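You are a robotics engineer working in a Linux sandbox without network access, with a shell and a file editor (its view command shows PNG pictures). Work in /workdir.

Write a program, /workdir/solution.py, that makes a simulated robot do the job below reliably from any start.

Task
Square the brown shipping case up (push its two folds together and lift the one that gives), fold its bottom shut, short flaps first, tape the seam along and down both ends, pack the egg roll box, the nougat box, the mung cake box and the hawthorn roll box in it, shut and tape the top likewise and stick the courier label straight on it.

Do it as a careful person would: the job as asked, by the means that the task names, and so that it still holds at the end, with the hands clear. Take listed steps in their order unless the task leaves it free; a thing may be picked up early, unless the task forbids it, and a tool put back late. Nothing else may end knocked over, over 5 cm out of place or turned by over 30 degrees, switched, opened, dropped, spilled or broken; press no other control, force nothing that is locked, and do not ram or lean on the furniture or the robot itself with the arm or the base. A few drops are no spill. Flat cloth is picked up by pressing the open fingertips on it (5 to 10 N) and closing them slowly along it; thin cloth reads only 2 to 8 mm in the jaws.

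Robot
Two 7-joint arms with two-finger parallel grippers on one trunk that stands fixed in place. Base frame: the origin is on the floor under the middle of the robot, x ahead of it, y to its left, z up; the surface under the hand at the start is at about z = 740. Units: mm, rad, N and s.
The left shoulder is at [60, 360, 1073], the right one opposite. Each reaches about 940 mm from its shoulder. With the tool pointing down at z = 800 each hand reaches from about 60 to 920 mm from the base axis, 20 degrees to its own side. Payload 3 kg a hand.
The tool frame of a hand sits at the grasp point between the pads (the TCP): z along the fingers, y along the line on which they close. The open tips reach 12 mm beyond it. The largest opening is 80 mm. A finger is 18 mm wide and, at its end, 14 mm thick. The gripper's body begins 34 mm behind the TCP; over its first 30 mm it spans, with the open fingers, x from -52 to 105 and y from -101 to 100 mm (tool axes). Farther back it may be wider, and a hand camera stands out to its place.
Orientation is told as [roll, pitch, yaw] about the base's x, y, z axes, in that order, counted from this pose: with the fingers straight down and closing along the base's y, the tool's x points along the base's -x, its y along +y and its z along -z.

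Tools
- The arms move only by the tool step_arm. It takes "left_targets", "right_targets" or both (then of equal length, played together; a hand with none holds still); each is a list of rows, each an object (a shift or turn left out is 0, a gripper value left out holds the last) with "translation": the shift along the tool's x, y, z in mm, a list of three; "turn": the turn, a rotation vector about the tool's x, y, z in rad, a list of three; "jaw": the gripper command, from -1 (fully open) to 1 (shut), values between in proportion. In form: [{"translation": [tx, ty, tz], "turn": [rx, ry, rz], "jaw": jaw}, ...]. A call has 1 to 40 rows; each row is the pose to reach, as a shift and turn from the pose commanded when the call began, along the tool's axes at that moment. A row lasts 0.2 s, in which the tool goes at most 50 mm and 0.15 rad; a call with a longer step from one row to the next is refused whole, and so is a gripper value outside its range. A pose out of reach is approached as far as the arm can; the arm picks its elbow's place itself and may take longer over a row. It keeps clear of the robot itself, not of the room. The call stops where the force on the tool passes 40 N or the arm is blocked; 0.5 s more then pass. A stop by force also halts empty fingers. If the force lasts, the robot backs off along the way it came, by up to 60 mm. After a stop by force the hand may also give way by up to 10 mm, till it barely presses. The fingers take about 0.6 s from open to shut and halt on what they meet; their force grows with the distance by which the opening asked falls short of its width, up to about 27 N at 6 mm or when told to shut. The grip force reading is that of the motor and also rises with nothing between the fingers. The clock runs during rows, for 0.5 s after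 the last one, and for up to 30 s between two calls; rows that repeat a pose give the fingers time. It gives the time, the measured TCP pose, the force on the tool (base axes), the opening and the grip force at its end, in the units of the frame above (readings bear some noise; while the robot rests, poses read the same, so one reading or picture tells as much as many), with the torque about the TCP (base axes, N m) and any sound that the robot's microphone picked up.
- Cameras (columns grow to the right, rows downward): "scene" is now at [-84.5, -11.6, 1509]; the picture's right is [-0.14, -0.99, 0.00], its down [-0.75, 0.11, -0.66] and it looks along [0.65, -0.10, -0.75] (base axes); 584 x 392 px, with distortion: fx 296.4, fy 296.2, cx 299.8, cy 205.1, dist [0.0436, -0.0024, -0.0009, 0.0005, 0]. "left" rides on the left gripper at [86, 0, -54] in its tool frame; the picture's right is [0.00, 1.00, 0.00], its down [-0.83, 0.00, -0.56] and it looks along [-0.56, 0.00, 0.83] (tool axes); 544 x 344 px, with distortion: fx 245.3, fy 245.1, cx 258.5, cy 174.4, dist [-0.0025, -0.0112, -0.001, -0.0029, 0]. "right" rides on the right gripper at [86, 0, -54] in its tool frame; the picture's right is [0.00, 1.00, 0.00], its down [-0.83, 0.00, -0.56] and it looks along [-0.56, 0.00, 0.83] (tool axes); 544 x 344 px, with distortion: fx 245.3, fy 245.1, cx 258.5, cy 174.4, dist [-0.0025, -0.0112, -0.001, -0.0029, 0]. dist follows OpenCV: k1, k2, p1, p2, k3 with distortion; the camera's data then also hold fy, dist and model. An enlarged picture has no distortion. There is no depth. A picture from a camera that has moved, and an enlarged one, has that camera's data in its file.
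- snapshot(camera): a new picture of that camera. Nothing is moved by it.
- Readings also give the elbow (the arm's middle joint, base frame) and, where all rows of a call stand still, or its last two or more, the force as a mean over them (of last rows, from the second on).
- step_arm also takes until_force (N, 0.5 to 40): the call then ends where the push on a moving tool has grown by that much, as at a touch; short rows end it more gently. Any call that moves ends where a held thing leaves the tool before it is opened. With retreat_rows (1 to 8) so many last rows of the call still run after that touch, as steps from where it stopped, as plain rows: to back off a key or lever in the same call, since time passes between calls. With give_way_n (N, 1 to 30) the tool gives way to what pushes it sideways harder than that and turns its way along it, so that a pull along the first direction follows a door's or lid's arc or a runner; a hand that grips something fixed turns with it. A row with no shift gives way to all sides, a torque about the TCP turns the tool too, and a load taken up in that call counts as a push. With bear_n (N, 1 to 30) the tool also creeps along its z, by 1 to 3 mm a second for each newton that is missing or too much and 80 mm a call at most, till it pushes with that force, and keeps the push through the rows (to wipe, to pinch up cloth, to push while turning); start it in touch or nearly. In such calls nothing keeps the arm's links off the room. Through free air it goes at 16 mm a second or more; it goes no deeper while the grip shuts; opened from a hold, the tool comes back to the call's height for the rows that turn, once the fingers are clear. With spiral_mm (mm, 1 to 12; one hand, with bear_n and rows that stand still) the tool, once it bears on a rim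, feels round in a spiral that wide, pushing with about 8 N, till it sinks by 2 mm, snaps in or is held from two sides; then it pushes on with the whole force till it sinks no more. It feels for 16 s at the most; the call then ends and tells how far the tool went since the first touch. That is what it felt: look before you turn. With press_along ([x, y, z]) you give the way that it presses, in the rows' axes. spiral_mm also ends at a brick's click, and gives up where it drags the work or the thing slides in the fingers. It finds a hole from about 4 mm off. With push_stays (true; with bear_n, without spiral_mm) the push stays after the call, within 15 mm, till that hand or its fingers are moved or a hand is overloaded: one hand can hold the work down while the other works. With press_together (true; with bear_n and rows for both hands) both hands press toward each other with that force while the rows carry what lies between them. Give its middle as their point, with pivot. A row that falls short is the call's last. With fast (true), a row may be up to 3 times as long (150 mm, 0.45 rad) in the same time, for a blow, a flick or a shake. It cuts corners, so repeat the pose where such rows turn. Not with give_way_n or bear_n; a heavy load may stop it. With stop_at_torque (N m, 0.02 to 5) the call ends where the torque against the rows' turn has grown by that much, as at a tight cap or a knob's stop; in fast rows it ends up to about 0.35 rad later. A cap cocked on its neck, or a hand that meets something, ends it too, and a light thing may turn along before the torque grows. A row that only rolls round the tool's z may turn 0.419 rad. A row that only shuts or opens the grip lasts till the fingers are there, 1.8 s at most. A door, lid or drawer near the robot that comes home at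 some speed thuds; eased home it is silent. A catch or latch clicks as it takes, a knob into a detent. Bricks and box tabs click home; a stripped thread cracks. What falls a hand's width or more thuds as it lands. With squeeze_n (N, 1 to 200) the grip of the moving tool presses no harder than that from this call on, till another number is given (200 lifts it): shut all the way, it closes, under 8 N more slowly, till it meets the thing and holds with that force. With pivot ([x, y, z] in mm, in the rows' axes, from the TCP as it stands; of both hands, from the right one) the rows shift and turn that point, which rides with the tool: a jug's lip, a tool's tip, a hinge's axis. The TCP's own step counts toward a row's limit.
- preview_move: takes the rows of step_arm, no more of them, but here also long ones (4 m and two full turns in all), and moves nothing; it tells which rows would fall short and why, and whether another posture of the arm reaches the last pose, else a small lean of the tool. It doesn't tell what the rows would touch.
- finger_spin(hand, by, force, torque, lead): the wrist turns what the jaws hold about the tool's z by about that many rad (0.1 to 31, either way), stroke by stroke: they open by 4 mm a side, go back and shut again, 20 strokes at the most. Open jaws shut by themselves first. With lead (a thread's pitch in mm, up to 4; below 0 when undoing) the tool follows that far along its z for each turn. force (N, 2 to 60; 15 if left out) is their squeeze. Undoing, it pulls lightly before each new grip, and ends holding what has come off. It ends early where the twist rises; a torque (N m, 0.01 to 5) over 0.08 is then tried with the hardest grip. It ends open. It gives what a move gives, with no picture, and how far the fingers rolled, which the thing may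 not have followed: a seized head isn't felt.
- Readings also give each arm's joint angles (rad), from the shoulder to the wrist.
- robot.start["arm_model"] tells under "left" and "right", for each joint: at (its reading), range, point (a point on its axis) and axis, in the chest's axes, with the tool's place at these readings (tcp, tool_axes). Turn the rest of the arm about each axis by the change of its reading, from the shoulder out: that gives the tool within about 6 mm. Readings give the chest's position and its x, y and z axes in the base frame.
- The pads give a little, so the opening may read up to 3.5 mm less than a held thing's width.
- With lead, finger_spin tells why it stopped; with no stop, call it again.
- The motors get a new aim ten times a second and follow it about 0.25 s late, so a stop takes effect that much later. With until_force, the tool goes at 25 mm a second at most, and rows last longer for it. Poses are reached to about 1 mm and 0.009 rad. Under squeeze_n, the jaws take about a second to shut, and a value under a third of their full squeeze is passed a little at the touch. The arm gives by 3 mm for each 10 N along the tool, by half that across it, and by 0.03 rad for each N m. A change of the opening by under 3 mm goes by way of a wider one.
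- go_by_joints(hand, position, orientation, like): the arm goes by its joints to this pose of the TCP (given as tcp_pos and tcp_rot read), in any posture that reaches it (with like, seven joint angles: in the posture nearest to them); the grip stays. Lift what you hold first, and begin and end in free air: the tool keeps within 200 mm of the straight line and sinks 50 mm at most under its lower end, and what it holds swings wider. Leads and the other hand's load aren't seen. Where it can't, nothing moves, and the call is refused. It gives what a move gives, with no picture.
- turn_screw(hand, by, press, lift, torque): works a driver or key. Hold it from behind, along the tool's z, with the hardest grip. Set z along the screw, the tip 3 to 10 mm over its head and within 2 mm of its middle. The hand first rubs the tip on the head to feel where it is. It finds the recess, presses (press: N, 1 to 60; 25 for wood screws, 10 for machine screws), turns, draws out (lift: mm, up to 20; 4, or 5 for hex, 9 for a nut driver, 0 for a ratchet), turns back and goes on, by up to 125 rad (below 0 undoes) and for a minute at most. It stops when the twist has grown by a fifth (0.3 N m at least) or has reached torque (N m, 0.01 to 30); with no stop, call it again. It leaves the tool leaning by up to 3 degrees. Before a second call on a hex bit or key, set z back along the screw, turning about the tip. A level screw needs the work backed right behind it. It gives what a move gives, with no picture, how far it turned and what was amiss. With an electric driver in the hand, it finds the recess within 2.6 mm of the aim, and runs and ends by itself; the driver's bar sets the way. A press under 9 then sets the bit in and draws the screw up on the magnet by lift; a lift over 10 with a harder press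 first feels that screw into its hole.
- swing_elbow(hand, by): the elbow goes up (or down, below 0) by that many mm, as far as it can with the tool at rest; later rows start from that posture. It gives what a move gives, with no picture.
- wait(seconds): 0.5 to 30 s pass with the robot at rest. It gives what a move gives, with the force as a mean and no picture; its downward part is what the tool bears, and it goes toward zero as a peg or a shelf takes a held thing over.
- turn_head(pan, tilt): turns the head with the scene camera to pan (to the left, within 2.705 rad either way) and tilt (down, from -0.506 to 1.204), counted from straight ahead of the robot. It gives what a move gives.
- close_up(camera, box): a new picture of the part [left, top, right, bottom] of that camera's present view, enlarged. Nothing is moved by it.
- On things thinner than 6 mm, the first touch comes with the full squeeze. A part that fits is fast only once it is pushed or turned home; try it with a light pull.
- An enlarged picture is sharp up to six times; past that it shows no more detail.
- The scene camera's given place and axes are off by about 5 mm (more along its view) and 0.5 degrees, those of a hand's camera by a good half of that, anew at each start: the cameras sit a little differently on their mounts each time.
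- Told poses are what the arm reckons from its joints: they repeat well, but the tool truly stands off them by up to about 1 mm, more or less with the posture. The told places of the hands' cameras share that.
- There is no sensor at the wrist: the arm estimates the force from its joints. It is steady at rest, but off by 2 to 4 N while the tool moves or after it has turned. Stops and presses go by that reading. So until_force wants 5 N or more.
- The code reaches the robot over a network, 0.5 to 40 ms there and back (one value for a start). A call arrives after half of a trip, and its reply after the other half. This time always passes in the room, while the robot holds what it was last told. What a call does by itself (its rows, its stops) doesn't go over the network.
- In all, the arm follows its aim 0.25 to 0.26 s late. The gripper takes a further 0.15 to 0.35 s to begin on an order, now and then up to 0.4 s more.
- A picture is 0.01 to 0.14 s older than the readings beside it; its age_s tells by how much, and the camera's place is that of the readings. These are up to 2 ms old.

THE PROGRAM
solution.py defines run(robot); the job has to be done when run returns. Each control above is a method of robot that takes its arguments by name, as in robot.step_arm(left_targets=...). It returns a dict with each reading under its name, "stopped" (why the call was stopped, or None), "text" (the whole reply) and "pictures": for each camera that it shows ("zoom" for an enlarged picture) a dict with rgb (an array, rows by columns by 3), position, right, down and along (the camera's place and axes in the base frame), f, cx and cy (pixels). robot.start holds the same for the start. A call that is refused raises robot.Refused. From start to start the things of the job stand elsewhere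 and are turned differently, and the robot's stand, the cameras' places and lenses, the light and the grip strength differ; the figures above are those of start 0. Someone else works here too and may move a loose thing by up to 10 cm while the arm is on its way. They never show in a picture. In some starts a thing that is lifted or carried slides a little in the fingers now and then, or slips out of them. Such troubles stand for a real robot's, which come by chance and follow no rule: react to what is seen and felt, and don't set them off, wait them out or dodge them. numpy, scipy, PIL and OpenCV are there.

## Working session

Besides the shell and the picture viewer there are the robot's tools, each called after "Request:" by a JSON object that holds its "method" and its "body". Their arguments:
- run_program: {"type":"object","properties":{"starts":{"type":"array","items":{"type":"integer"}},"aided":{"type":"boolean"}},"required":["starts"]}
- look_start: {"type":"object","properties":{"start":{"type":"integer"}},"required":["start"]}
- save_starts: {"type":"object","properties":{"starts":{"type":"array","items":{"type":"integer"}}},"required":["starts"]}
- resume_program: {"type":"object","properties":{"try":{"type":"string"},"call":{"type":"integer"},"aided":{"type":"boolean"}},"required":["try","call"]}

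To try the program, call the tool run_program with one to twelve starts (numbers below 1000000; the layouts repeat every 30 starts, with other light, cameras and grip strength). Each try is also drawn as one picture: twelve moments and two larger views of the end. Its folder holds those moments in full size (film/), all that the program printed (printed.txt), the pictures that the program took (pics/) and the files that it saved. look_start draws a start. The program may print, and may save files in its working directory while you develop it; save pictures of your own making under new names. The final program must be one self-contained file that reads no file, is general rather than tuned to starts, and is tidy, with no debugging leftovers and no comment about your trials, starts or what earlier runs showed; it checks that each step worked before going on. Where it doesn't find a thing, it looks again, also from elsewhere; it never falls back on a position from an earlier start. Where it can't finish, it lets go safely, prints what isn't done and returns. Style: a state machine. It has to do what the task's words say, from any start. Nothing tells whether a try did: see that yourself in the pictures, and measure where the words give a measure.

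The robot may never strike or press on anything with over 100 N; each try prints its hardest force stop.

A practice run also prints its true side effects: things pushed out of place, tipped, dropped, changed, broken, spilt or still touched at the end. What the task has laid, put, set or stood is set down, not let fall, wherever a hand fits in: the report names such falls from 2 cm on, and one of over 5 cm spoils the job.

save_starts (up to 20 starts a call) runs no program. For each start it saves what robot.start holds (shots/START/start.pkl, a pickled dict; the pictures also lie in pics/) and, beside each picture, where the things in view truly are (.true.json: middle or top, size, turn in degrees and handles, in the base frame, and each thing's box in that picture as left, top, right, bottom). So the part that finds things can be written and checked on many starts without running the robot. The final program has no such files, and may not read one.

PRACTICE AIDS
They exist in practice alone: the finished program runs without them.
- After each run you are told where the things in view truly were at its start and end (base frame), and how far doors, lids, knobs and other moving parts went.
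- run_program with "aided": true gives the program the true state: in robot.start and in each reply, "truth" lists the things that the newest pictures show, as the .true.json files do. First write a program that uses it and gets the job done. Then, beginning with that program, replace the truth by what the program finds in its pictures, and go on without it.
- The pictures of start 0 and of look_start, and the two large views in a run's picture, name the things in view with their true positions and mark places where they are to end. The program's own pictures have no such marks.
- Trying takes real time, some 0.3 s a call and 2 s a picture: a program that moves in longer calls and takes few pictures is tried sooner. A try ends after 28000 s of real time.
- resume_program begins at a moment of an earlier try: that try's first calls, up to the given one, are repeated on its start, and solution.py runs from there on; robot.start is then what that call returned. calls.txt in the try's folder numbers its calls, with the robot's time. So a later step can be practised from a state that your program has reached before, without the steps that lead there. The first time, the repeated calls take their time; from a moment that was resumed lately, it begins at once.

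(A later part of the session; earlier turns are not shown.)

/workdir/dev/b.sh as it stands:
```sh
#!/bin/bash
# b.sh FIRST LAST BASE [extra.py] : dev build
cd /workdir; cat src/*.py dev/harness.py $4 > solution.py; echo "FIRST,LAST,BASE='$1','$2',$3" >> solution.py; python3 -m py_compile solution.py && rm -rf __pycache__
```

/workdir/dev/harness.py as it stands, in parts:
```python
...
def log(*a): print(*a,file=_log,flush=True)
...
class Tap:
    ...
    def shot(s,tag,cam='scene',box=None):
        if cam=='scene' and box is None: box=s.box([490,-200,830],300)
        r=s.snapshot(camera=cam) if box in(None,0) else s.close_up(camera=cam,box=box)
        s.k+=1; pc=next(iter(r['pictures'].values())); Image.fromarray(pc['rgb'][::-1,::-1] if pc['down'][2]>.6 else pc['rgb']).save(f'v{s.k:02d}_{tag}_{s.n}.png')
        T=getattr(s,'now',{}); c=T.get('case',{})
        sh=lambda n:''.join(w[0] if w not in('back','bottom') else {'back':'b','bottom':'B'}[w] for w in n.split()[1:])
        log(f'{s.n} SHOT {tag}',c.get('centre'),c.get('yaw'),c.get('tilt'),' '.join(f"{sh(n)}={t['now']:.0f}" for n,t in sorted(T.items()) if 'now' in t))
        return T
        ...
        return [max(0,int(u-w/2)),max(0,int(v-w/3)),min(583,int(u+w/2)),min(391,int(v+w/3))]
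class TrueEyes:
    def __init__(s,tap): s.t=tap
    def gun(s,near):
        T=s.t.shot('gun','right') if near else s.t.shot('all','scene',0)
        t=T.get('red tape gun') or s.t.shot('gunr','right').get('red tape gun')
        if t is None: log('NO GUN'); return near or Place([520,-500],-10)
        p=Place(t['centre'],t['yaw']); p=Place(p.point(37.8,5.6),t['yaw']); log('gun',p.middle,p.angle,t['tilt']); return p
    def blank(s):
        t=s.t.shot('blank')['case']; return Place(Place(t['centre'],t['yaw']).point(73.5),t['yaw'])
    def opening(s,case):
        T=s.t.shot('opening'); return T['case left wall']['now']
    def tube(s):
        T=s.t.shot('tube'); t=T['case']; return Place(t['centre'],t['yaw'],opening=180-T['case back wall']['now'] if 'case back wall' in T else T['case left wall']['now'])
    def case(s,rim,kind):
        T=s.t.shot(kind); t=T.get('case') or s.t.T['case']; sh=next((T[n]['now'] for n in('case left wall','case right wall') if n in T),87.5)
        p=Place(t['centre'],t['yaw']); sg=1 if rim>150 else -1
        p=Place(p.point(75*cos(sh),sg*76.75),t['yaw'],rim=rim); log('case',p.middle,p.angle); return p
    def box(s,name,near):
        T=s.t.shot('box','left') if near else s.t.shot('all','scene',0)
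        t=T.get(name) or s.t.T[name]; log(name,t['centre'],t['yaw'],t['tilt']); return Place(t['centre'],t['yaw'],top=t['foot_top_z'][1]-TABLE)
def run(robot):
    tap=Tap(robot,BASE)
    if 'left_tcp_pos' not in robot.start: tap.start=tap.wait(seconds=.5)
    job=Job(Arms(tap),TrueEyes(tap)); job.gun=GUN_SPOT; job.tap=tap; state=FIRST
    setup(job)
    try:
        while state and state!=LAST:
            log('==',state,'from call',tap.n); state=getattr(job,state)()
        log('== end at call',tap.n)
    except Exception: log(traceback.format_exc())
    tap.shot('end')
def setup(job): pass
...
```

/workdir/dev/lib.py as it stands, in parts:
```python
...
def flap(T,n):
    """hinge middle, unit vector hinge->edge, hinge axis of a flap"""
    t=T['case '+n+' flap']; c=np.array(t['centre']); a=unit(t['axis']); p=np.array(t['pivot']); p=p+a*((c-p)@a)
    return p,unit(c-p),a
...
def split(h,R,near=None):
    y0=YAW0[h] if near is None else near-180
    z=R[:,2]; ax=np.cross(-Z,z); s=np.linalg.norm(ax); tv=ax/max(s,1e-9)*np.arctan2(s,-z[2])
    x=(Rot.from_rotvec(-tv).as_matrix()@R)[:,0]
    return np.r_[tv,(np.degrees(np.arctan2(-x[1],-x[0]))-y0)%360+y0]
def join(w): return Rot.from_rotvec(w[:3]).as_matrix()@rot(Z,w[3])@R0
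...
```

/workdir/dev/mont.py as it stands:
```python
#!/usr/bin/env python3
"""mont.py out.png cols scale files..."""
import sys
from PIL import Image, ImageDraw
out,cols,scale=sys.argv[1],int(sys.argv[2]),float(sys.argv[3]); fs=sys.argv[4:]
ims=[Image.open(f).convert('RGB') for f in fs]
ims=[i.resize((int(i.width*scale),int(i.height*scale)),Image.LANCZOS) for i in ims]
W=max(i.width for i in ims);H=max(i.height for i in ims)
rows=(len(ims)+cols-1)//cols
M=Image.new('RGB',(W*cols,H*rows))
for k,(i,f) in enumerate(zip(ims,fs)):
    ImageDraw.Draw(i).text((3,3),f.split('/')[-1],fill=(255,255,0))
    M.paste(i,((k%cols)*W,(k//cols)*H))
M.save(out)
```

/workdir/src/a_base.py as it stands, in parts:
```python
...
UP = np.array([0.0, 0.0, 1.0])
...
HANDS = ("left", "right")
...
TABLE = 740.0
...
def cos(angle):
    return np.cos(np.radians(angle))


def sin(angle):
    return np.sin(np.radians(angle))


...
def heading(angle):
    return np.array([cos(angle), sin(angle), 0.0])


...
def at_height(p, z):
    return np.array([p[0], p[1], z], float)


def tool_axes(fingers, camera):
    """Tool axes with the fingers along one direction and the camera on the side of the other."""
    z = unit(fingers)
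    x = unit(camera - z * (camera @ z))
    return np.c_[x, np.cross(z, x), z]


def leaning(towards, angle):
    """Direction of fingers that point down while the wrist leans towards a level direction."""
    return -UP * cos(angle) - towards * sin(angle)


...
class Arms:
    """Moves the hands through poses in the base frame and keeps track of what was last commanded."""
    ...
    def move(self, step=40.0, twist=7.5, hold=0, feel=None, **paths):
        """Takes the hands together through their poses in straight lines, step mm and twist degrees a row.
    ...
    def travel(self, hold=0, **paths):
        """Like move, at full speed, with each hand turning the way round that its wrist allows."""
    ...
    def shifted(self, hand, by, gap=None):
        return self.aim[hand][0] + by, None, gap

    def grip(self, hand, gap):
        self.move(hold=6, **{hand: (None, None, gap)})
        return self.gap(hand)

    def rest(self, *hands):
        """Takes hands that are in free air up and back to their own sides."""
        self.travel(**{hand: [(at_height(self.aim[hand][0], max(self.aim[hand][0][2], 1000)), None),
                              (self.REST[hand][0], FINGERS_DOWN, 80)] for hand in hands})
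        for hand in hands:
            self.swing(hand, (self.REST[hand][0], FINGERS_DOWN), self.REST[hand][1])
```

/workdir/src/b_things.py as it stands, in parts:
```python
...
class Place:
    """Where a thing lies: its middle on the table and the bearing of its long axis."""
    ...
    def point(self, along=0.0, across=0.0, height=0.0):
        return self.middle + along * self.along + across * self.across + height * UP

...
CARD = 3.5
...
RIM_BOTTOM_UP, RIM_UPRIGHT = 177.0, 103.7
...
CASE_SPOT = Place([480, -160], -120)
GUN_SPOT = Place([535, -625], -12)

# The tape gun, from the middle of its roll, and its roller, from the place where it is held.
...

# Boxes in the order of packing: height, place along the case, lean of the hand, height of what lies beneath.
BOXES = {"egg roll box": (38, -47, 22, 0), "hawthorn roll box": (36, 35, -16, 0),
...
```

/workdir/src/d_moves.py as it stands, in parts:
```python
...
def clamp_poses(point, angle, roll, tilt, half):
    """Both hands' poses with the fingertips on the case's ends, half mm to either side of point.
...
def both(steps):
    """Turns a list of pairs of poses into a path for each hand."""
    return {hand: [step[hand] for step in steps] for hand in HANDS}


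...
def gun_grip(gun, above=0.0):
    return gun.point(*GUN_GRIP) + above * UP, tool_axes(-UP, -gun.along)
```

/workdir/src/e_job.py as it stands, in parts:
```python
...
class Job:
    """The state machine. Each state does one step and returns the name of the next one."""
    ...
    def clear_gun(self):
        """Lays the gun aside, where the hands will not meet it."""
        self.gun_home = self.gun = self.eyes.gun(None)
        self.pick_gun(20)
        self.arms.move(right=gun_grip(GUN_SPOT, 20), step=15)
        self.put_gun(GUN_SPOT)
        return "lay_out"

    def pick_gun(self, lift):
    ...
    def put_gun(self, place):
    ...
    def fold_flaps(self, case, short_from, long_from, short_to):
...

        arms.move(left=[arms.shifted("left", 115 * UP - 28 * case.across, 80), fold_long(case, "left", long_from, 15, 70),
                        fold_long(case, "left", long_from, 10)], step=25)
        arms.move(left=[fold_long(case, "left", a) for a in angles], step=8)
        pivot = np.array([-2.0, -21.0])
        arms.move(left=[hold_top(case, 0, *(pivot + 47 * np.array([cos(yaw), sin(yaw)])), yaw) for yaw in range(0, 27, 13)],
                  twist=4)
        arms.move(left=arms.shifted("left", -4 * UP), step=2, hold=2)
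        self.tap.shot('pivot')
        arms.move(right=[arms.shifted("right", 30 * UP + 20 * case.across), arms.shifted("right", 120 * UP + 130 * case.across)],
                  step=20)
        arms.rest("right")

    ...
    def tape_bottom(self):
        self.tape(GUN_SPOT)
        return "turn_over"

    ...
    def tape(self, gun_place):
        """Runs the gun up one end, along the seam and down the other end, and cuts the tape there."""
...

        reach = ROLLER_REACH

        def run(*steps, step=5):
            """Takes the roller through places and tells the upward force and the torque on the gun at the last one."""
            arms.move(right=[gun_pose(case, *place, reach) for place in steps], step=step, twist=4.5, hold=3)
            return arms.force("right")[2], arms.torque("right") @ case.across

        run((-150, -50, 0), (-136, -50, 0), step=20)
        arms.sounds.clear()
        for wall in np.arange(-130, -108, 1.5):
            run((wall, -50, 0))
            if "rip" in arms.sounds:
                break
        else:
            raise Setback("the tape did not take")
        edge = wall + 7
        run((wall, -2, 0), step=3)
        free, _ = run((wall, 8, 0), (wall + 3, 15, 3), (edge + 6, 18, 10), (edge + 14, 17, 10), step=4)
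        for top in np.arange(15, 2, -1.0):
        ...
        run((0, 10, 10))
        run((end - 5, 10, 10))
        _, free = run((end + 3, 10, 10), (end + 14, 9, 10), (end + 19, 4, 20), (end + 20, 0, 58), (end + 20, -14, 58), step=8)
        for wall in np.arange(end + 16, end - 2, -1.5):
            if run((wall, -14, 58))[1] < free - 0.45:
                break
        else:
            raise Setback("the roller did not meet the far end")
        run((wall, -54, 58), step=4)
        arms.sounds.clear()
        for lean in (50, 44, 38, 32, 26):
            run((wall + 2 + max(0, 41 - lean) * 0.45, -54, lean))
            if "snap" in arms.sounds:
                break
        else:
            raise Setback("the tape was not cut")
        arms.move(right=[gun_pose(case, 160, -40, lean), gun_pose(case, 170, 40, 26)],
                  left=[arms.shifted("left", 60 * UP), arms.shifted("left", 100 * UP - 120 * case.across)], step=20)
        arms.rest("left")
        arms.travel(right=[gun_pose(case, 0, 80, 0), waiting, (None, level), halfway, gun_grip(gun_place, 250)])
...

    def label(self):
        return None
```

View /tmp/a.png

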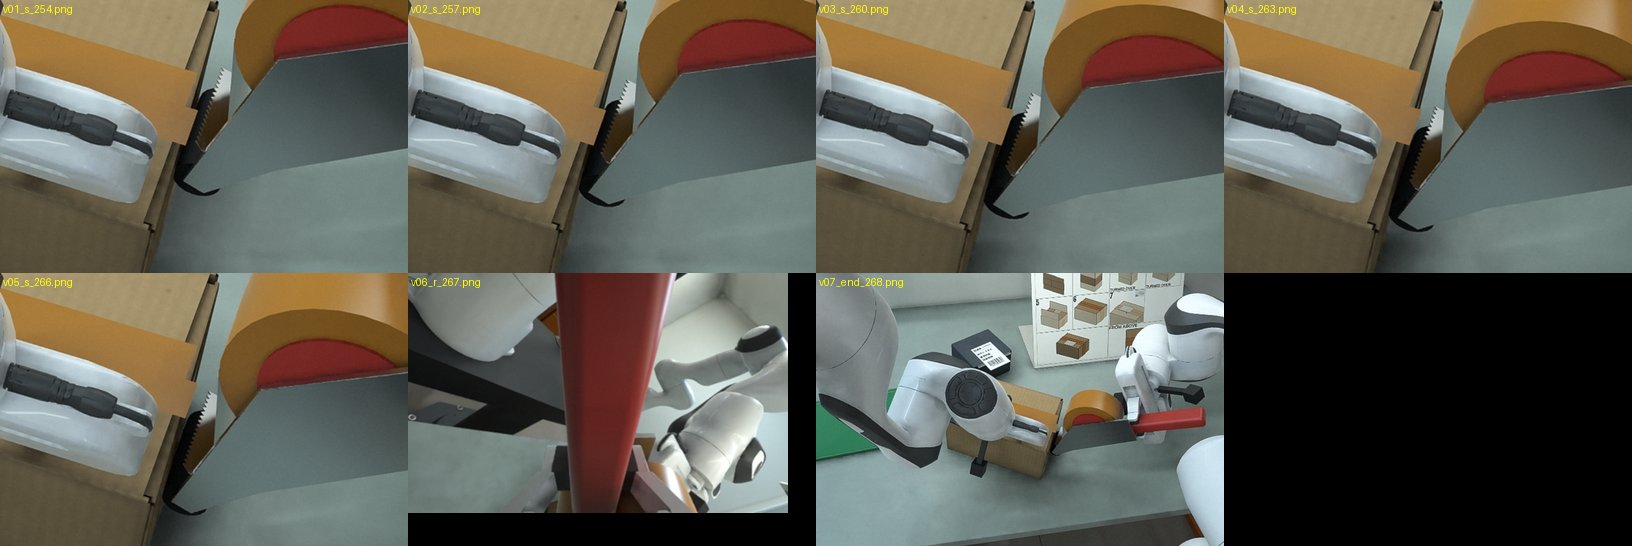

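```bash
cd /workdir
python3 - <<'E'
import re
p='/workdir/src/b_things.py'; s=open(p).read()
s=s.replace("GUN_SPOT = Place([535, -625], -12)\n","LABEL_SPOT = Place([377, -150], -90)\nGUN_SPOT = Place([535, -625], -12)\n")
s=s.replace("# Boxes in the order","# How far the tape runs down each end.\nTAPE_LEG = 48.0\n\n# The label bends at a third and two thirds of its length; it lies this high on its feeder.\nLABEL_LENGTH, LABEL_WIDTH, FEEDER_TOP = 90.0, 60.0, 75.0\n\n# Boxes in the order")
open(p,'w').write(s)
p='/workdir/src/d_moves.py'; s=open(p).read()
s+='''

def label_grip(label, bend, gap, depth=14.0, clear=0.0):
    """Pose with the lower pad under the label's free end, which is bent up and lies depth mm within the fingers."""
    axes = tool_axes(leaning(-label.along, 30), -label.across)
    normal = label.along * sin(60) + UP * cos(60)
    end = label.point(-15 - 30 * cos(bend), 0, FEEDER_TOP + 33 * sin(bend))
    return end + axes[:, 2] * (depth - 12) + normal * (gap / 2 - clear), axes, gap


def label_over(case, slope, above=0.0, back=0.0):
    """Pose in which the held label rises at a slope from the place of its free end on the far flap."""
    axes = tool_axes(leaning(case.along, 28), case.across)
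    free_end = case.point(back - LABEL_LENGTH / 2, 38, case.rim + CARD / 2 + above)
    return free_end + 59.5 * (case.along * cos(slope) + UP * sin(slope)) - 27 * axes[:, 2], axes
'''
open(p,'w').write(s)
p='/workdir/src/e_job.py'; s=open(p).read()
s=s.replace("        self.tap.shot('pivot')\n","")
s=s.replace("(-150, -50, 0), (-136, -50, 0)","(-150, -TAPE_LEG, 0), (-136, -TAPE_LEG, 0)").replace("run((wall, -50, 0))","run((wall, -TAPE_LEG, 0))").replace("(wall, -54, 58)","(wall, -TAPE_LEG, 58)").replace("0.45, -54, lean","0.45, -TAPE_LEG, lean")
s=s.replace('''        self.tape(GUN_SPOT)
        return "label"''','''        self.tape(GUN_SPOT)
        return "draw_near"''')
s=s.replace('''        self.gun_home = self.gun = self.eyes.gun(None)
        self.pick_gun(20)
''','''        self.gun = self.eyes.gun(None)
        self.pick_gun(20)
        self.gun_home = self.gun
''')
s=s.replace('''    def label(self):
        return None
''','''    # ------------------------------------------------------------ the label

    def draw_near(self):
        """Takes the case away from the label's feeder."""
        arms = self.arms
        case = self.eyes.case(RIM_UPRIGHT, "shut")

        def poses(place, lift, half=109):
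            return clamp_poses(place.point(height=78 + lift), place.angle, 0, 25, half)

        near = poses(case, 0, 135)
        arms.move(left=[(near["left"][0] + 170 * UP - 40 * case.along, *near["left"][1:]), near["left"]],
                  right=[(near["right"][0] + 90 * UP + 130 * case.across + 25 * case.along, *near["right"][1:]), near["right"]])
        arms.move(**poses(case, 0), step=4, hold=3)
        arms.move(**both([poses(case, 8), poses(LABEL_SPOT, 8)]), step=10, twist=3)
        arms.move(**poses(LABEL_SPOT, -1), step=3, hold=2)
        arms.move(**both([poses(LABEL_SPOT, 0, 118), poses(LABEL_SPOT, 10, 140)]), step=10)
        arms.move(left=arms.shifted("left", 150 * UP), right=arms.shifted("right", 120 * UP + 100 * LABEL_SPOT.across))
        arms.rest(*HANDS)
        return "label"

    def label(self):
        """Takes the label by its free end, lays it along the far flap and presses it on."""
        arms = self.arms
        label = self.eyes.label()
        arms.travel(right=[label_grip(label, 0, 46, -90, 8), label_grip(label, 0, 46, -15, 8)])
        arms.move(right=label_grip(label, 0, 46, 14, 5), step=6, hold=1)
        arms.move(right=[label_grip(label, bend, 46) for bend in range(0, 61, 15)]
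                  + [label_grip(label, 60, gap) for gap in (38, 30, 22, 14, 7, 0)], step=4, hold=5)
        arms.move(right=[arms.shifted("right", 25 * UP), arms.shifted("right", 140 * UP)], step=8)
        case = self.eyes.case(RIM_UPRIGHT, "far")
        arms.travel(right=[label_over(case, 62, 70), label_over(case, 62, 12)])
        arms.move(right=[label_over(case, slope, 1) for slope in (62, 52, 42, 32, 22, 12, 2)], step=4, hold=2)
        arms.grip("right", 10)
        arms.move(right=[label_over(case, 2, 2, 12), label_over(case, 2, 3, 38)], step=3)
        arms.move(right=label_over(case, 2, 60, 60), step=15)

        def dab(along, height, gap):
            return case.point(along, 38, case.rim + CARD / 2 + 12 + height), tool_axes(-UP, case.along), gap

        arms.travel(right=dab(-30, 40, 0))
        for gap, places in ((0, (-30, 0, 30)), (24, (35, 22, 7, -7, -22, -35))):
            arms.move(right=dab(places[0], 10, gap), step=15, hold=4)
            arms.move(right=[dab(along, height, gap) for along in places for height in (10, 2, -4, -4, -4, 10)], step=15)
        arms.move(right=dab(0, 80, 24))
        arms.rest("right")
        return "return_gun"

    def return_gun(self):
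        self.pick_gun(20)
        self.arms.move(right=gun_grip(self.gun_home, 20), step=15)
        self.put_gun(self.gun_home)
        return None
''')
open(p,'w').write(s)
p='/workdir/dev/harness.py'; s=open(p).read()
a=s.index('class TrueEyes'); b=s.index('def run(robot)')
s=s[:a]+'''import pickle
class TrueEyes:
    def __init__(s,tap,arms): s.t=tap; s.arms=arms
    def snap(s,cam,kind):
        r=s.t.snapshot(camera=cam); s.t.k+=1
        pickle.dump({'pic':r['pictures'][cam],'truth':r['truth'],'cam':cam,'reading':{k:v for k,v in s.arms.reading.items() if k not in('pictures',)}},open(f'd{s.t.n:03d}_{kind}_{cam}.pkl','wb'))
        T=s.t.now; c=T.get('case',{})
        sh=lambda n:''.join(w[0] if w not in('back','bottom') else {'back':'b','bottom':'B'}[w] for w in n.split()[1:])
        if kind not in('gun','box','all','label'): log(f'{s.t.n} SEE {kind}',c.get('centre'),c.get('yaw'),c.get('tilt'),' '.join(f"{sh(n)}={t['now']:.0f}" for n,t in sorted(T.items()) if 'now' in t))
        return T
    def view(s,hand,target,bear,dist,height,kind):
        s.arms.travel(**{hand:(at_height(target,TABLE+height-54)-(dist-86)*heading(bear),tool_axes(-UP,-heading(bear)),80)})
        T=s.snap(hand,kind); return T
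    def gun(s,near):
        T=s.snap('right','gun')
        t=T.get('red tape gun') or s.snap('scene','all').get('red tape gun')
        if t is None: log('NO GUN'); return near or Place([520,-500],-10)
        p=Place(t['centre'],t['yaw']); p=Place(p.point(37.8,5.6),t['yaw']); log('gun',p.middle,p.angle,t['tilt']); return p
    def blank(s):
        T=s.snap('scene','blank'); t=T.get('case') or s.t.T.get('case')
        T=s.view('right',Place(t['centre'],t['yaw']).point(73.5) if t else [490,-220],0,170,360,'blank'); t=T.get('case') or t
        return Place(Place(t['centre'],t['yaw']).point(73.5),t['yaw'])
    def tube(s):
        s.snap('scene','tube'); s.view('right',[470,-280],0,170,400,'tube'); s.arms.rest('right')
        T=s.t.T; t=T['case']; return Place(t['centre'],t['yaw'],opening=180-T['case back wall']['now'] if 'case back wall' in T else T['case left wall']['now'])
    def case(s,rim,kind):
        s.snap('scene',kind)
        if kind!='far':
            s.view('right',CASE_SPOT.middle,*((85,270,rim+240) if kind=='held' else (75,190,rim+280)),kind); s.arms.rest('right')
        T=s.t.T; t=T['case']; sh=next((s.t.now[n]['now'] for n in('case left wall','case right wall') if n in s.t.now),87.5)
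        p=Place(t['centre'],t['yaw']); sg=1 if rim>150 else -1
        p=Place(p.point(75*cos(sh),sg*76.75),t['yaw'],rim=rim); log('case',p.middle,p.angle); return p
    def box(s,name,near):
        T=s.snap('left','box') if near else s.snap('scene','all')
        if name not in T and not near: s.snap('left','box')
        t=s.t.T[name]; log(name,t['centre'],t['yaw'],t['tilt'],name in s.t.now); return Place(t['centre'],t['yaw'],top=t['foot_top_z'][1]-TABLE)
    def label(s):
        s.snap('scene','label'); t=s.t.T['courier label']
        s.view('right',t['centre'],t['yaw']+90,130,290,'label'); t=s.t.T['courier label']; log('label',t); return Place(t['centre'],t['yaw']+90)
'''+s[b:]
s=s.replace("job=Job(Arms(tap),TrueEyes(tap))","arms=Arms(tap); job=Job(arms,TrueEyes(tap,arms))")
s=s.replace("    tap.shot('end')","    tap.shot('end'); log(tap.T.get('courier label'))")
open(p,'w').write(s)
E
dev/b.sh begin none 0; dev/mont.py /tmp/a.png 5 0.5 shots/*/pics/*scene.png
```

```text
(no output)
```

View /tmp/a.png

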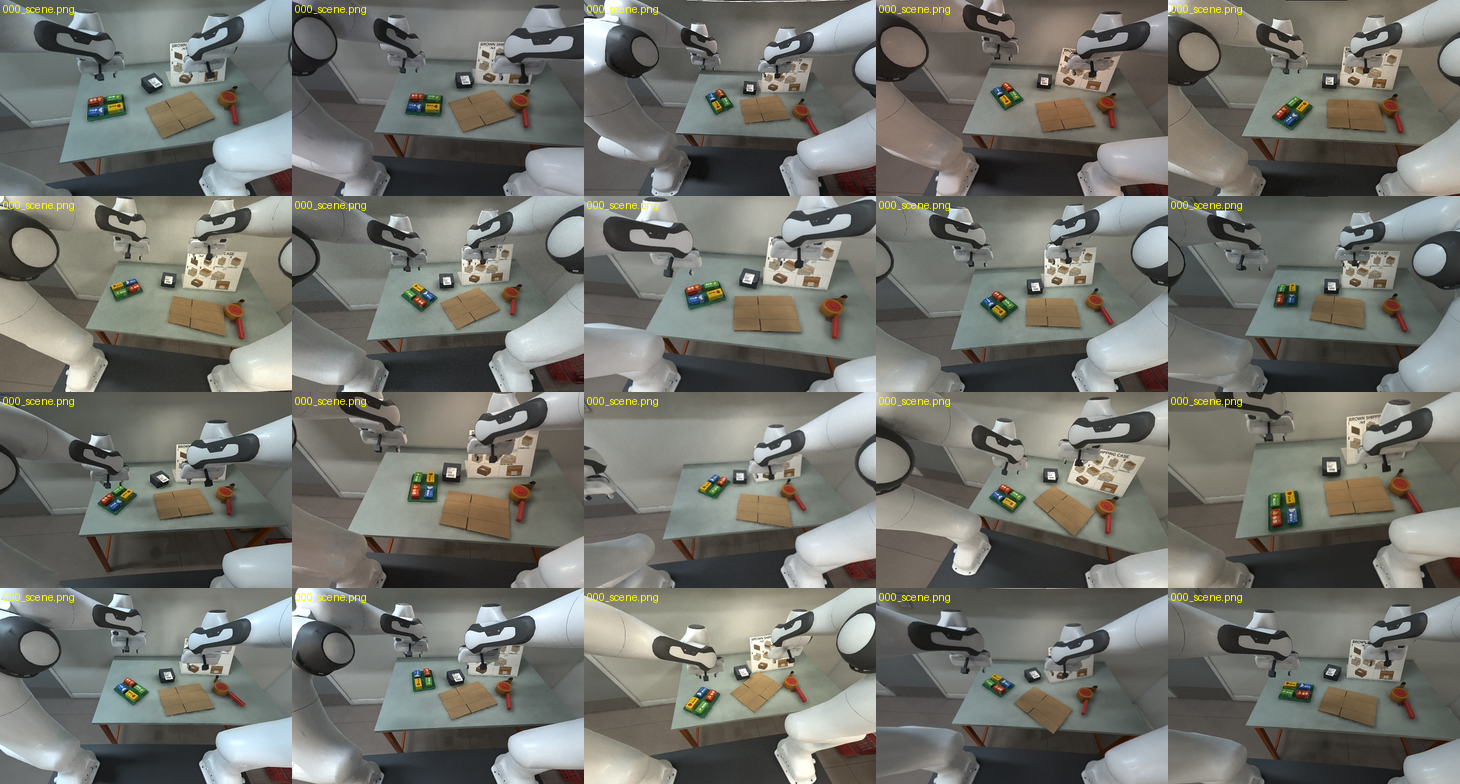

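Request:
{"method": "run_program", "body": {"starts": [4,19], "aided": true}}

```text
start 4: the program ran to its end; ended at 78 s after 42 calls; force stops 0; side effects: order right is still touched; order back is still touched; order left is still touched; order haw is still touched; picture: runs/066_start4/film.png
truly, at the start (base frame, mm): brown shipping case middle [447.0, -212.0, 742.0], turned -90.0 degrees; egg roll box middle [327.0, 180.0, 767.0], turned 8.0 degrees; brown shipping case inside top [402.0, -212.0, 818.0], turned -90.0 degrees; nougat box middle [335.0, 97.0, 763.0], turned 3.0 degrees; mung cake box middle [445.0, 191.0, 765.0], turned 2.0 degrees; hawthorn roll box middle [452.0, 107.0, 766.0], turned 7.0 degrees; courier label middle [635.0, -163.0, 815.0], turned -96.0 degrees; brown shipping case back wall middle [446.0, -362.0, 751.0], turned to 178.0 degrees (shut 90.0, open 0.0); brown shipping case back bottom flap middle [357.0, -362.0, 751.0], turned to 0.0 degrees (shut 90.0, open 0.0); brown shipping case back top flap middle [535.0, -362.0, 751.0], turned to 0.0 degrees (shut 90.0, open 0.0); brown shipping case left wall middle [447.0, -177.0, 748.0], turned to 2.0 degrees (shut 90.0, open 0.0); brown shipping case front bottom flap middle [358.0, -212.0, 742.0], turned to 0.0 degrees (shut 90.0, open 0.0); brown shipping case front top flap middle [535.0, -213.0, 742.0], turned to 0.0 degrees (shut 90.0, open 0.0); brown shipping case left bottom flap middle [362.0, -177.0, 748.0], turned to 0.0 degrees (shut 90.0, open 0.0); brown shipping case left top flap middle [532.0, -177.0, 748.0], turned to 0.0 degrees (shut 90.0, open 0.0); red tape gun middle [429.0, -558.0, 769.0], turned 3.0 degrees
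truly, at the end (base frame, mm): brown shipping case middle [471.0, -257.0, 742.0], turned -90.0 degrees; egg roll box middle [327.0, 180.0, 767.0], turned 8.0 degrees; nougat box middle [335.0, 97.0, 763.0], turned 3.0 degrees; mung cake box middle [445.0, 191.0, 765.0], turned 2.0 degrees; hawthorn roll box middle [453.0, 106.0, 767.0], turned 7.0 degrees; courier label middle [637.0, -164.0, 824.0], turned -96.0 degrees; brown shipping case left wall middle [471.0, -163.0, 817.0], turned to 76.0 degrees (shut 90.0, open 0.0); brown shipping case back wall middle [471.0, -293.0, 891.0], turned to 104.0 degrees (shut 90.0, open 0.0); brown shipping case right wall middle [470.0, -387.0, 816.0], turned to 76.0 degrees (shut 90.0, open 0.0); brown shipping case left top flap middle [556.0, -163.0, 817.0], turned to -0.0 degrees (shut 90.0, open 0.0); brown shipping case left bottom flap middle [386.0, -163.0, 817.0], turned to 0.0 degrees (shut 90.0, open 0.0); brown shipping case back bottom flap middle [382.0, -293.0, 891.0], turned to 0.0 degrees (shut 90.0, open 0.0); brown shipping case back top flap middle [560.0, -293.0, 891.0], turned to 0.0 degrees (shut 90.0, open 0.0); brown shipping case right bottom flap middle [386.0, -386.0, 816.0], turned to -0.0 degrees (shut 90.0, open 0.0); brown shipping case right top flap middle [555.0, -387.0, 816.0], turned to 0.0 degrees (shut 90.0, open 0.0); brown shipping case front top flap middle [560.0, -257.0, 742.0], turned to 0.1 degrees (shut 90.0, open 0.0)
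truly, parts that move: brown shipping case back wall turns from 90 (shut) to 0 (open) degrees: 178 at the start, 104 to 178 on the way, 104 at the end; brown shipping case back bottom flap turns from 90 (shut) to 0 (open) degrees: 0 at the start, 0 to 0 on the way, 0 at the end; brown shipping case back top flap turns from 90 (shut) to 0 (open) degrees: 0 at the start, 0 to 0 on the way, 0 at the end; brown shipping case left wall turns from 90 (shut) to 0 (open) degrees: 2 at the start, 2 to 76.1 on the way, 76 at the end; brown shipping case front bottom flap turns from 90 (shut) to 0 (open) degrees: 0 at the start, 0 to 0.1 on the way, 0.1 at the end; brown shipping case front top flap turns from 90 (shut) to 0 (open) degrees: 0 at the start, 0 to 0.1 on the way, 0.1 at the end; brown shipping case left bottom flap turns from 90 (shut) to 0 (open) degrees: 0 at the start, 0 to 0 on the way, 0 at the end; brown shipping case left top flap turns from 90 (shut) to 0 (open) degrees: 0 at the start, 0 to 0 on the way, -0 at the end

start 19: the program ran to its end; ended at 198 s after 84 calls; force stops 1, the hardest at 42 N; side effects: order back bottom is still touched; order front bottom is still touched; picture: runs/066_start19/film.png
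truly, at the start (base frame, mm): brown shipping case middle [437.0, -72.0, 742.0], turned -100.0 degrees; egg roll box middle [535.0, 216.0, 767.0], turned 5.0 degrees; brown shipping case inside top [393.0, -64.0, 818.0], turned -100.0 degrees; nougat box middle [539.0, 132.0, 763.0], turned 0.0 degrees; mung cake box middle [653.0, 220.0, 765.0], turned -1.0 degrees; hawthorn roll box middle [656.0, 136.0, 766.0], turned 4.0 degrees; courier label middle [670.0, 0.0, 815.0], turned -93.0 degrees; brown shipping case back top flap middle [498.0, -235.0, 751.0], turned to 0.0 degrees (shut 90.0, open 0.0); brown shipping case front top flap middle [524.0, -88.0, 742.0], turned to 0.0 degrees (shut 90.0, open 0.0); brown shipping case left top flap middle [526.0, -52.0, 748.0], turned to 0.0 degrees (shut 90.0, open 0.0); brown shipping case back wall middle [411.0, -220.0, 751.0], turned to 178.0 degrees (shut 90.0, open 0.0); brown shipping case left wall middle [443.0, -38.0, 748.0], turned to 2.0 degrees (shut 90.0, open 0.0); green order tray middle [596.0, 176.0, 746.0], turned -88.0 degrees; label feeder middle [708.0, -2.0, 777.0], turned -93.0 degrees; shipping case leaflet middle [808.0, -313.0, 873.0], turned -86.0 degrees; red tape gun middle [513.0, -404.0, 769.0], turned -22.0 degrees
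truly, at the end (base frame, mm): brown shipping case middle [358.0, -137.0, 867.0], turned -100.0 degrees; egg roll box middle [535.0, 216.0, 767.0], turned 5.0 degrees; nougat box middle [539.0, 132.0, 763.0], turned 0.0 degrees; mung cake box middle [653.0, 220.0, 765.0], turned -1.0 degrees; hawthorn roll box middle [656.0, 136.0, 766.0], turned 4.0 degrees; courier label middle [670.0, 0.0, 815.0], turned -93.0 degrees; brown shipping case right bottom flap middle [421.0, -227.0, 931.0], turned to 61.9 degrees (shut 90.0, open 0.0); brown shipping case back bottom flap middle [509.0, -162.0, 955.0], turned to 2.2 degrees (shut 90.0, open 0.0); brown shipping case back wall middle [510.0, -162.0, 866.0], turned to 89.7 degrees (shut 90.0, open 0.0); brown shipping case front bottom flap middle [362.0, -138.0, 956.0], turned to 4.8 degrees (shut 90.0, open 0.0); brown shipping case right wall middle [415.0, -260.0, 867.0], turned to 90.3 degrees (shut 90.0, open 0.0); brown shipping case left bottom flap middle [448.0, -69.0, 937.0], turned to 52.1 degrees (shut 90.0, open 0.0); brown shipping case left wall middle [452.0, -39.0, 867.0], turned to 90.3 degrees (shut 90.0, open 0.0); brown shipping case back top flap middle [504.0, -161.0, 777.0], turned to 7.3 degrees (shut 90.0, open 0.0); brown shipping case right top flap middle [414.0, -260.0, 782.0], turned to 0.0 degrees (shut 90.0, open 0.0); brown shipping case left top flap middle [452.0, -39.0, 782.0], turned to -0.1 degrees (shut 90.0, open 0.0)
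truly, parts that move: brown shipping case back top flap turns from 90 (shut) to 0 (open) degrees: 0 at the start, -2.4 to 12.5 on the way, 7.3 at the end; brown shipping case front top flap turns from 90 (shut) to 0 (open) degrees: 0 at the start, 0 to 18.7 on the way, 18.7 at the end; brown shipping case left top flap turns from 90 (shut) to 0 (open) degrees: 0 at the start, -0.1 to 0 on the way, -0.1 at the end; brown shipping case back wall turns from 90 (shut) to 0 (open) degrees: 178 at the start, 45.8 to 178 on the way, 89.7 at the end; brown shipping case left wall turns from 90 (shut) to 0 (open) degrees: 2 at the start, 2 to 134.2 on the way, 90.3 at the end; brown shipping case back bottom flap turns from 90 (shut) to 0 (open) degrees: 0 at the start, -64.2 to 8.8 on the way, 2.2 at the end; brown shipping case right top flap turns from 90 (shut) to 0 (open) degrees: -0 at the start, -0 to -0 on the way, 0 at the end; brown shipping case right wall turns from 90 (shut) to 0 (open) degrees: 2 at the start, 2 to 90.8 on the way, 90.3 at the end
```

```bash
cd /workdir && cat > dev/s.sh <<'E'
#!/bin/bash
# s.sh N [tail] : short log of the N latest runs
cd /workdir; for d in $(ls -d runs/*/ | sort -V | tail -${1:-1}); do echo "#### $d"; cat $d/log.txt | sed 's/ q\[[^]]*\]//g; s/\.[0-9]\?\([] ,]\)/\1/g; s/\[ /[/g' | awk -v n=${2:-6} '{l[NR]=$0} /^==|STOP|REACH|SEE|^gun|^case|box|^label|Setback|Error|^[!#]/{k[NR]=1} /^Traceback/{for(i=NR-n;i<NR;i++)k[i]=1} END{for(i=1;i<=NR;i++) if(k[i]) print substr(l[i],1,170)}'; tail -3 $d/printed.txt; done; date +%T
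E
chmod +x dev/s.sh; dev/s.sh 2
```

```text
#### runs/066_start4/
== begin from call 0
== clear_gun from call 3
gun [466 -550  740 ] 3 0
gun [466 -550  740 ] 3 0
== lay_out from call 17
18 SEE blank [447, -212, 742] -90 0 bBf=0 btf=0 bw=178 fBf=0 ftf=0 rBf=-0 rw=2
20 SEE blank [447, -212, 742] -90 0 bBf=0 btf=0 bw=178 fBf=0 ftf=0 lBf=0 ltf=0 lw=2
22 lay_out R[446 -285 765] F[-2 1 -2] g80  STOP stopped in row 7 (right hand): the force on the tool changed by as much as was asked; the commanded 
28 SEE blank [469, -207, 742] -90 0 bBf=0 btf=0 bw=178 fBf=0 ftf=0 lBf=0 lw=2
30 SEE blank [469, -207, 742] -90 0 bBf=0 btf=0 bw=178 fBf=0 ftf=0 lBf=0 ltf=0 lw=2
== square from call 30
35 square L[470 -84 755] F[1 7 -1] g40 R[469 -457 821] F[1 -11 0] g40 
36 square L[470 -83 757] F[1 9 -1] g40 R[469 -434 855] F[1 -11 4] g40 
37 square L[469 -87 755] F[1 -2 1] g40 R[469 -484 786 ] F[1 -0 -3] g40 
38 square L[470 -106 772] F[0 -2 1] g40 R[468 -437 798] F[-1 -1 -2] g80 
39 square L[470 -108 761] F[0 0 5] g40 R[468 -437 774] F[-1 0 -1] g80 
40 square L[472 -134 774] F[2 -2 -0] g40 R[470 -363 905] F[-2 -3 0] g80  STOP stopped in row 36 (left hand): the arm was blocked (hand on something outside); the commande
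    raise Setback(f"a move was cut short ({reply['stopped'] or 'out of reach'})")
<run_path>.Setback: a move was cut short (stopped in row 36 (left hand): the arm was blocked (hand on something outside); the commanded pose is now the measured one)
#### runs/066_start19/
== begin from call 0
== clear_gun from call 3
gun [550 -413   740 ] -22 0
gun [550 -413   740 ] -22 0
== lay_out from call 17
18 SEE blank [437, -72, 742] -100 0 bBf=0 btf=0 bw=178 rtf=-0 rw=2
20 SEE blank [437, -72, 742] -100 0 bBf=0 btf=0 bw=178 fBf=0 ftf=0 lBf=0 ltf=0 lw=2
22 lay_out R[423 -144 764] F[-1 -0 0] g80  STOP stopped in row 8 (right hand): the force on the tool changed by as much as was asked; the commanded 
28 SEE blank [467, -200, 742] -91 0 bBf=0 btf=0 bw=178 fBf=0 ftf=0 lBf=0 lw=2
30 SEE blank [467, -200, 742] -91 0 bBf=0 btf=0 bw=178 fBf=0 ftf=0 lBf=0 ltf=0 lw=2
== square from call 30
== stand from call 47
48 SEE tube [466, -262, 742] -91 0 bBf=0 btf=0 bw=103 fBf=0 lw=77 rBf=-0 rw=77
50 SEE tube [466, -262, 742] -91 0 bBf=0 btf=0 bw=103 fBf=0 lBf=0 ltf=0 lw=77 rBf=-0 rtf=-0 rw=77
== shut_bottom from call 61
62 SEE open [414, -121, 866] -120 90 bBf=0 btf=0 bw=90 fBf=0 rBf=-0 rtf=-0 rw=90
64 SEE open [414, -121, 866] -120 90 bBf=0 bw=90 fBf=0 lBf=0 lw=90 rBf=-0 rtf=-0 rw=90
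case [480 -159   740 ] -120.0
77 fold_flaps R[623 -183 970] F[-3 4 5] g40 
78 fold_flaps R[537 -133 934] F[11 -3 17] g40 
79 fold_flaps L[338 -129 970] F[-0 0 0] g80 
80 fold_flaps L[430 -189 948] F[-17 9 30] g80 
81 fold_flaps L[448 -198 947] F[-25 6 26] g80 
82 fold_flaps L[445 -201 949] F[-5 -1 4] g80  STOP stopped in row 3 (left hand): the force on the tool passed its limit at 42 N (the readings are from 
    raise Setback(f"a move was cut short ({reply['stopped'] or 'out of reach'})")
<run_path>.Setback: a move was cut short (stopped in row 3 (left hand): the force on the tool passed its limit at 42 N (the readings are from after the stop); the command
13:04:08
```

```bash
cd /workdir && ls -la --time-style=full-iso runs/066_start19 runs/066_start4 | awk '{print $7,$9}' | cut -c1-8,19- | head -50 | column -c 200; sed 's/\.[0-9]\?\([] ,]\)/\1/g' runs/066_start19/log.txt | sed -n '/^== shut_bottom/,$p' | grep -v " rest " | cut -c1-200 | head -24; dev/mont.py /tmp/a.png 3 0.9 runs/066_start4/v*.png runs/066_start19/v*.png runs/066_start19/film/{08,09,10,11}*
```

```text
== shut_bottom from call 61
62 SEE open [414, -121, 866] -120 90 bBf=0 btf=0 bw=90 fBf=0 rBf=-0 rtf=-0 rw=90
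63 view R[ 453 -260 1143] F[0 2 3] g80 q[ 0 -0 0 2 0 1 -1] 
64 SEE open [414, -121, 866] -120 90 bBf=0 bw=90 fBf=0 lBf=0 lw=90 rBf=-0 rtf=-0 rw=90
case [ 480 -159   740 ] -120.0
67 spread_long_flaps L[ 427 -128 1052] F[0 0 1] g40 q[ 0 0 0 2 -0 0 0] R[ 532 -189 1052] F[-4 2 4] g40 q[ 1 -0 -1 2 -0 1 -2 ] 
68 spread_long_flaps L[ 378 -100 956] F[ 5 -4 5] g40 q[ 0 0 0 2 -0 0 0] R[ 582 -216 955] F[-8 5 10] g40 q[ 2 -0 -1 2 -0 1 -2 ] 
69 spread_long_flaps L[ 401 -113 1069] F[ 0 1 -1] g40 q[ 0 0 0 2 -0 0 0] R[ 558 -204 1069] F[-2 3 4] g40 q[ 1 -0 -1 2 -0 1 -2 ] 
70 fold_flaps L[ 558 -23 1035] F[-0 0 1] g20 q[ 0 0 0 1 -0 1 0] R[ 402 -294 1035] F[-1 2 5] g20 q[ 1 -0 -0 2 -0 1 -1] 
71 fold_flaps L[538 -57 897] F[ 0 -2 5] g80 q[0 0 0 1 0 0 0] R[ 422 -260 896] F[-0 3 7] g80 q[ 1 -0 -1 2 -1 0 -1] 
72 fold_flaps L[ 542 -49 1022] F[1 0 0] g65 q[0 0 0 1 0 1 0] R[ 418 -267 1021] F[-2 1 2] g65 q[ 1 -0 -1 2 -0 1 -1] 
73 fold_flaps R[ 519 -420 1090] F[-4 4 5] g65 q[ 1 -0 -1 2 -0 1 -2] 
74 fold_flaps R[ 519 -420 1090] F[-3 1 6] g65 q[-1 1 2 2 -0 1 -2] 
75 fold_flaps L[ 436 -133 982] F[-0 -1 3] g80 q[ 0 0 0 1 -0 1 0] 
76 fold_flaps L[ 436 -133 923] F[1 1 2] g62 q[ 0 0 0 1 -0 0 0] 
77 fold_flaps R[ 623 -183 970] F[-3 4 5] g40 q[-0 0 1 2 -0 1 -1] 
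78 fold_flaps R[ 537 -133 934] F[11 -3 17] g40 q[-0 1 1 2 -0 1 -1] 
79 fold_flaps L[ 338 -129 970] F[-0 0 0] g80 q[ 0 0 0 2 -0 0 0] 
80 fold_flaps L[ 430 -189 948] F[-17 9 30] g80 q[ 0 0 0 2 -0 0 1 ] 
81 fold_flaps L[ 448 -198 947] F[-25 6 26] g80 q[ 0 0 0 1 -0 0 1] 
82 fold_flaps L[ 445 -201 949] F[-5 -1 4] g80 q[ 0 0 0 1 -0 0 1]  STOP stopped in row 3 (left hand): the force on the tool passed its limit at 42 N (the readings are from 
Traceback (most recent call last):
  File "solution.py", line 889, in run
    log('==',state,'from call',tap.n); state=getattr(job,state)()bash: column: command not found
```

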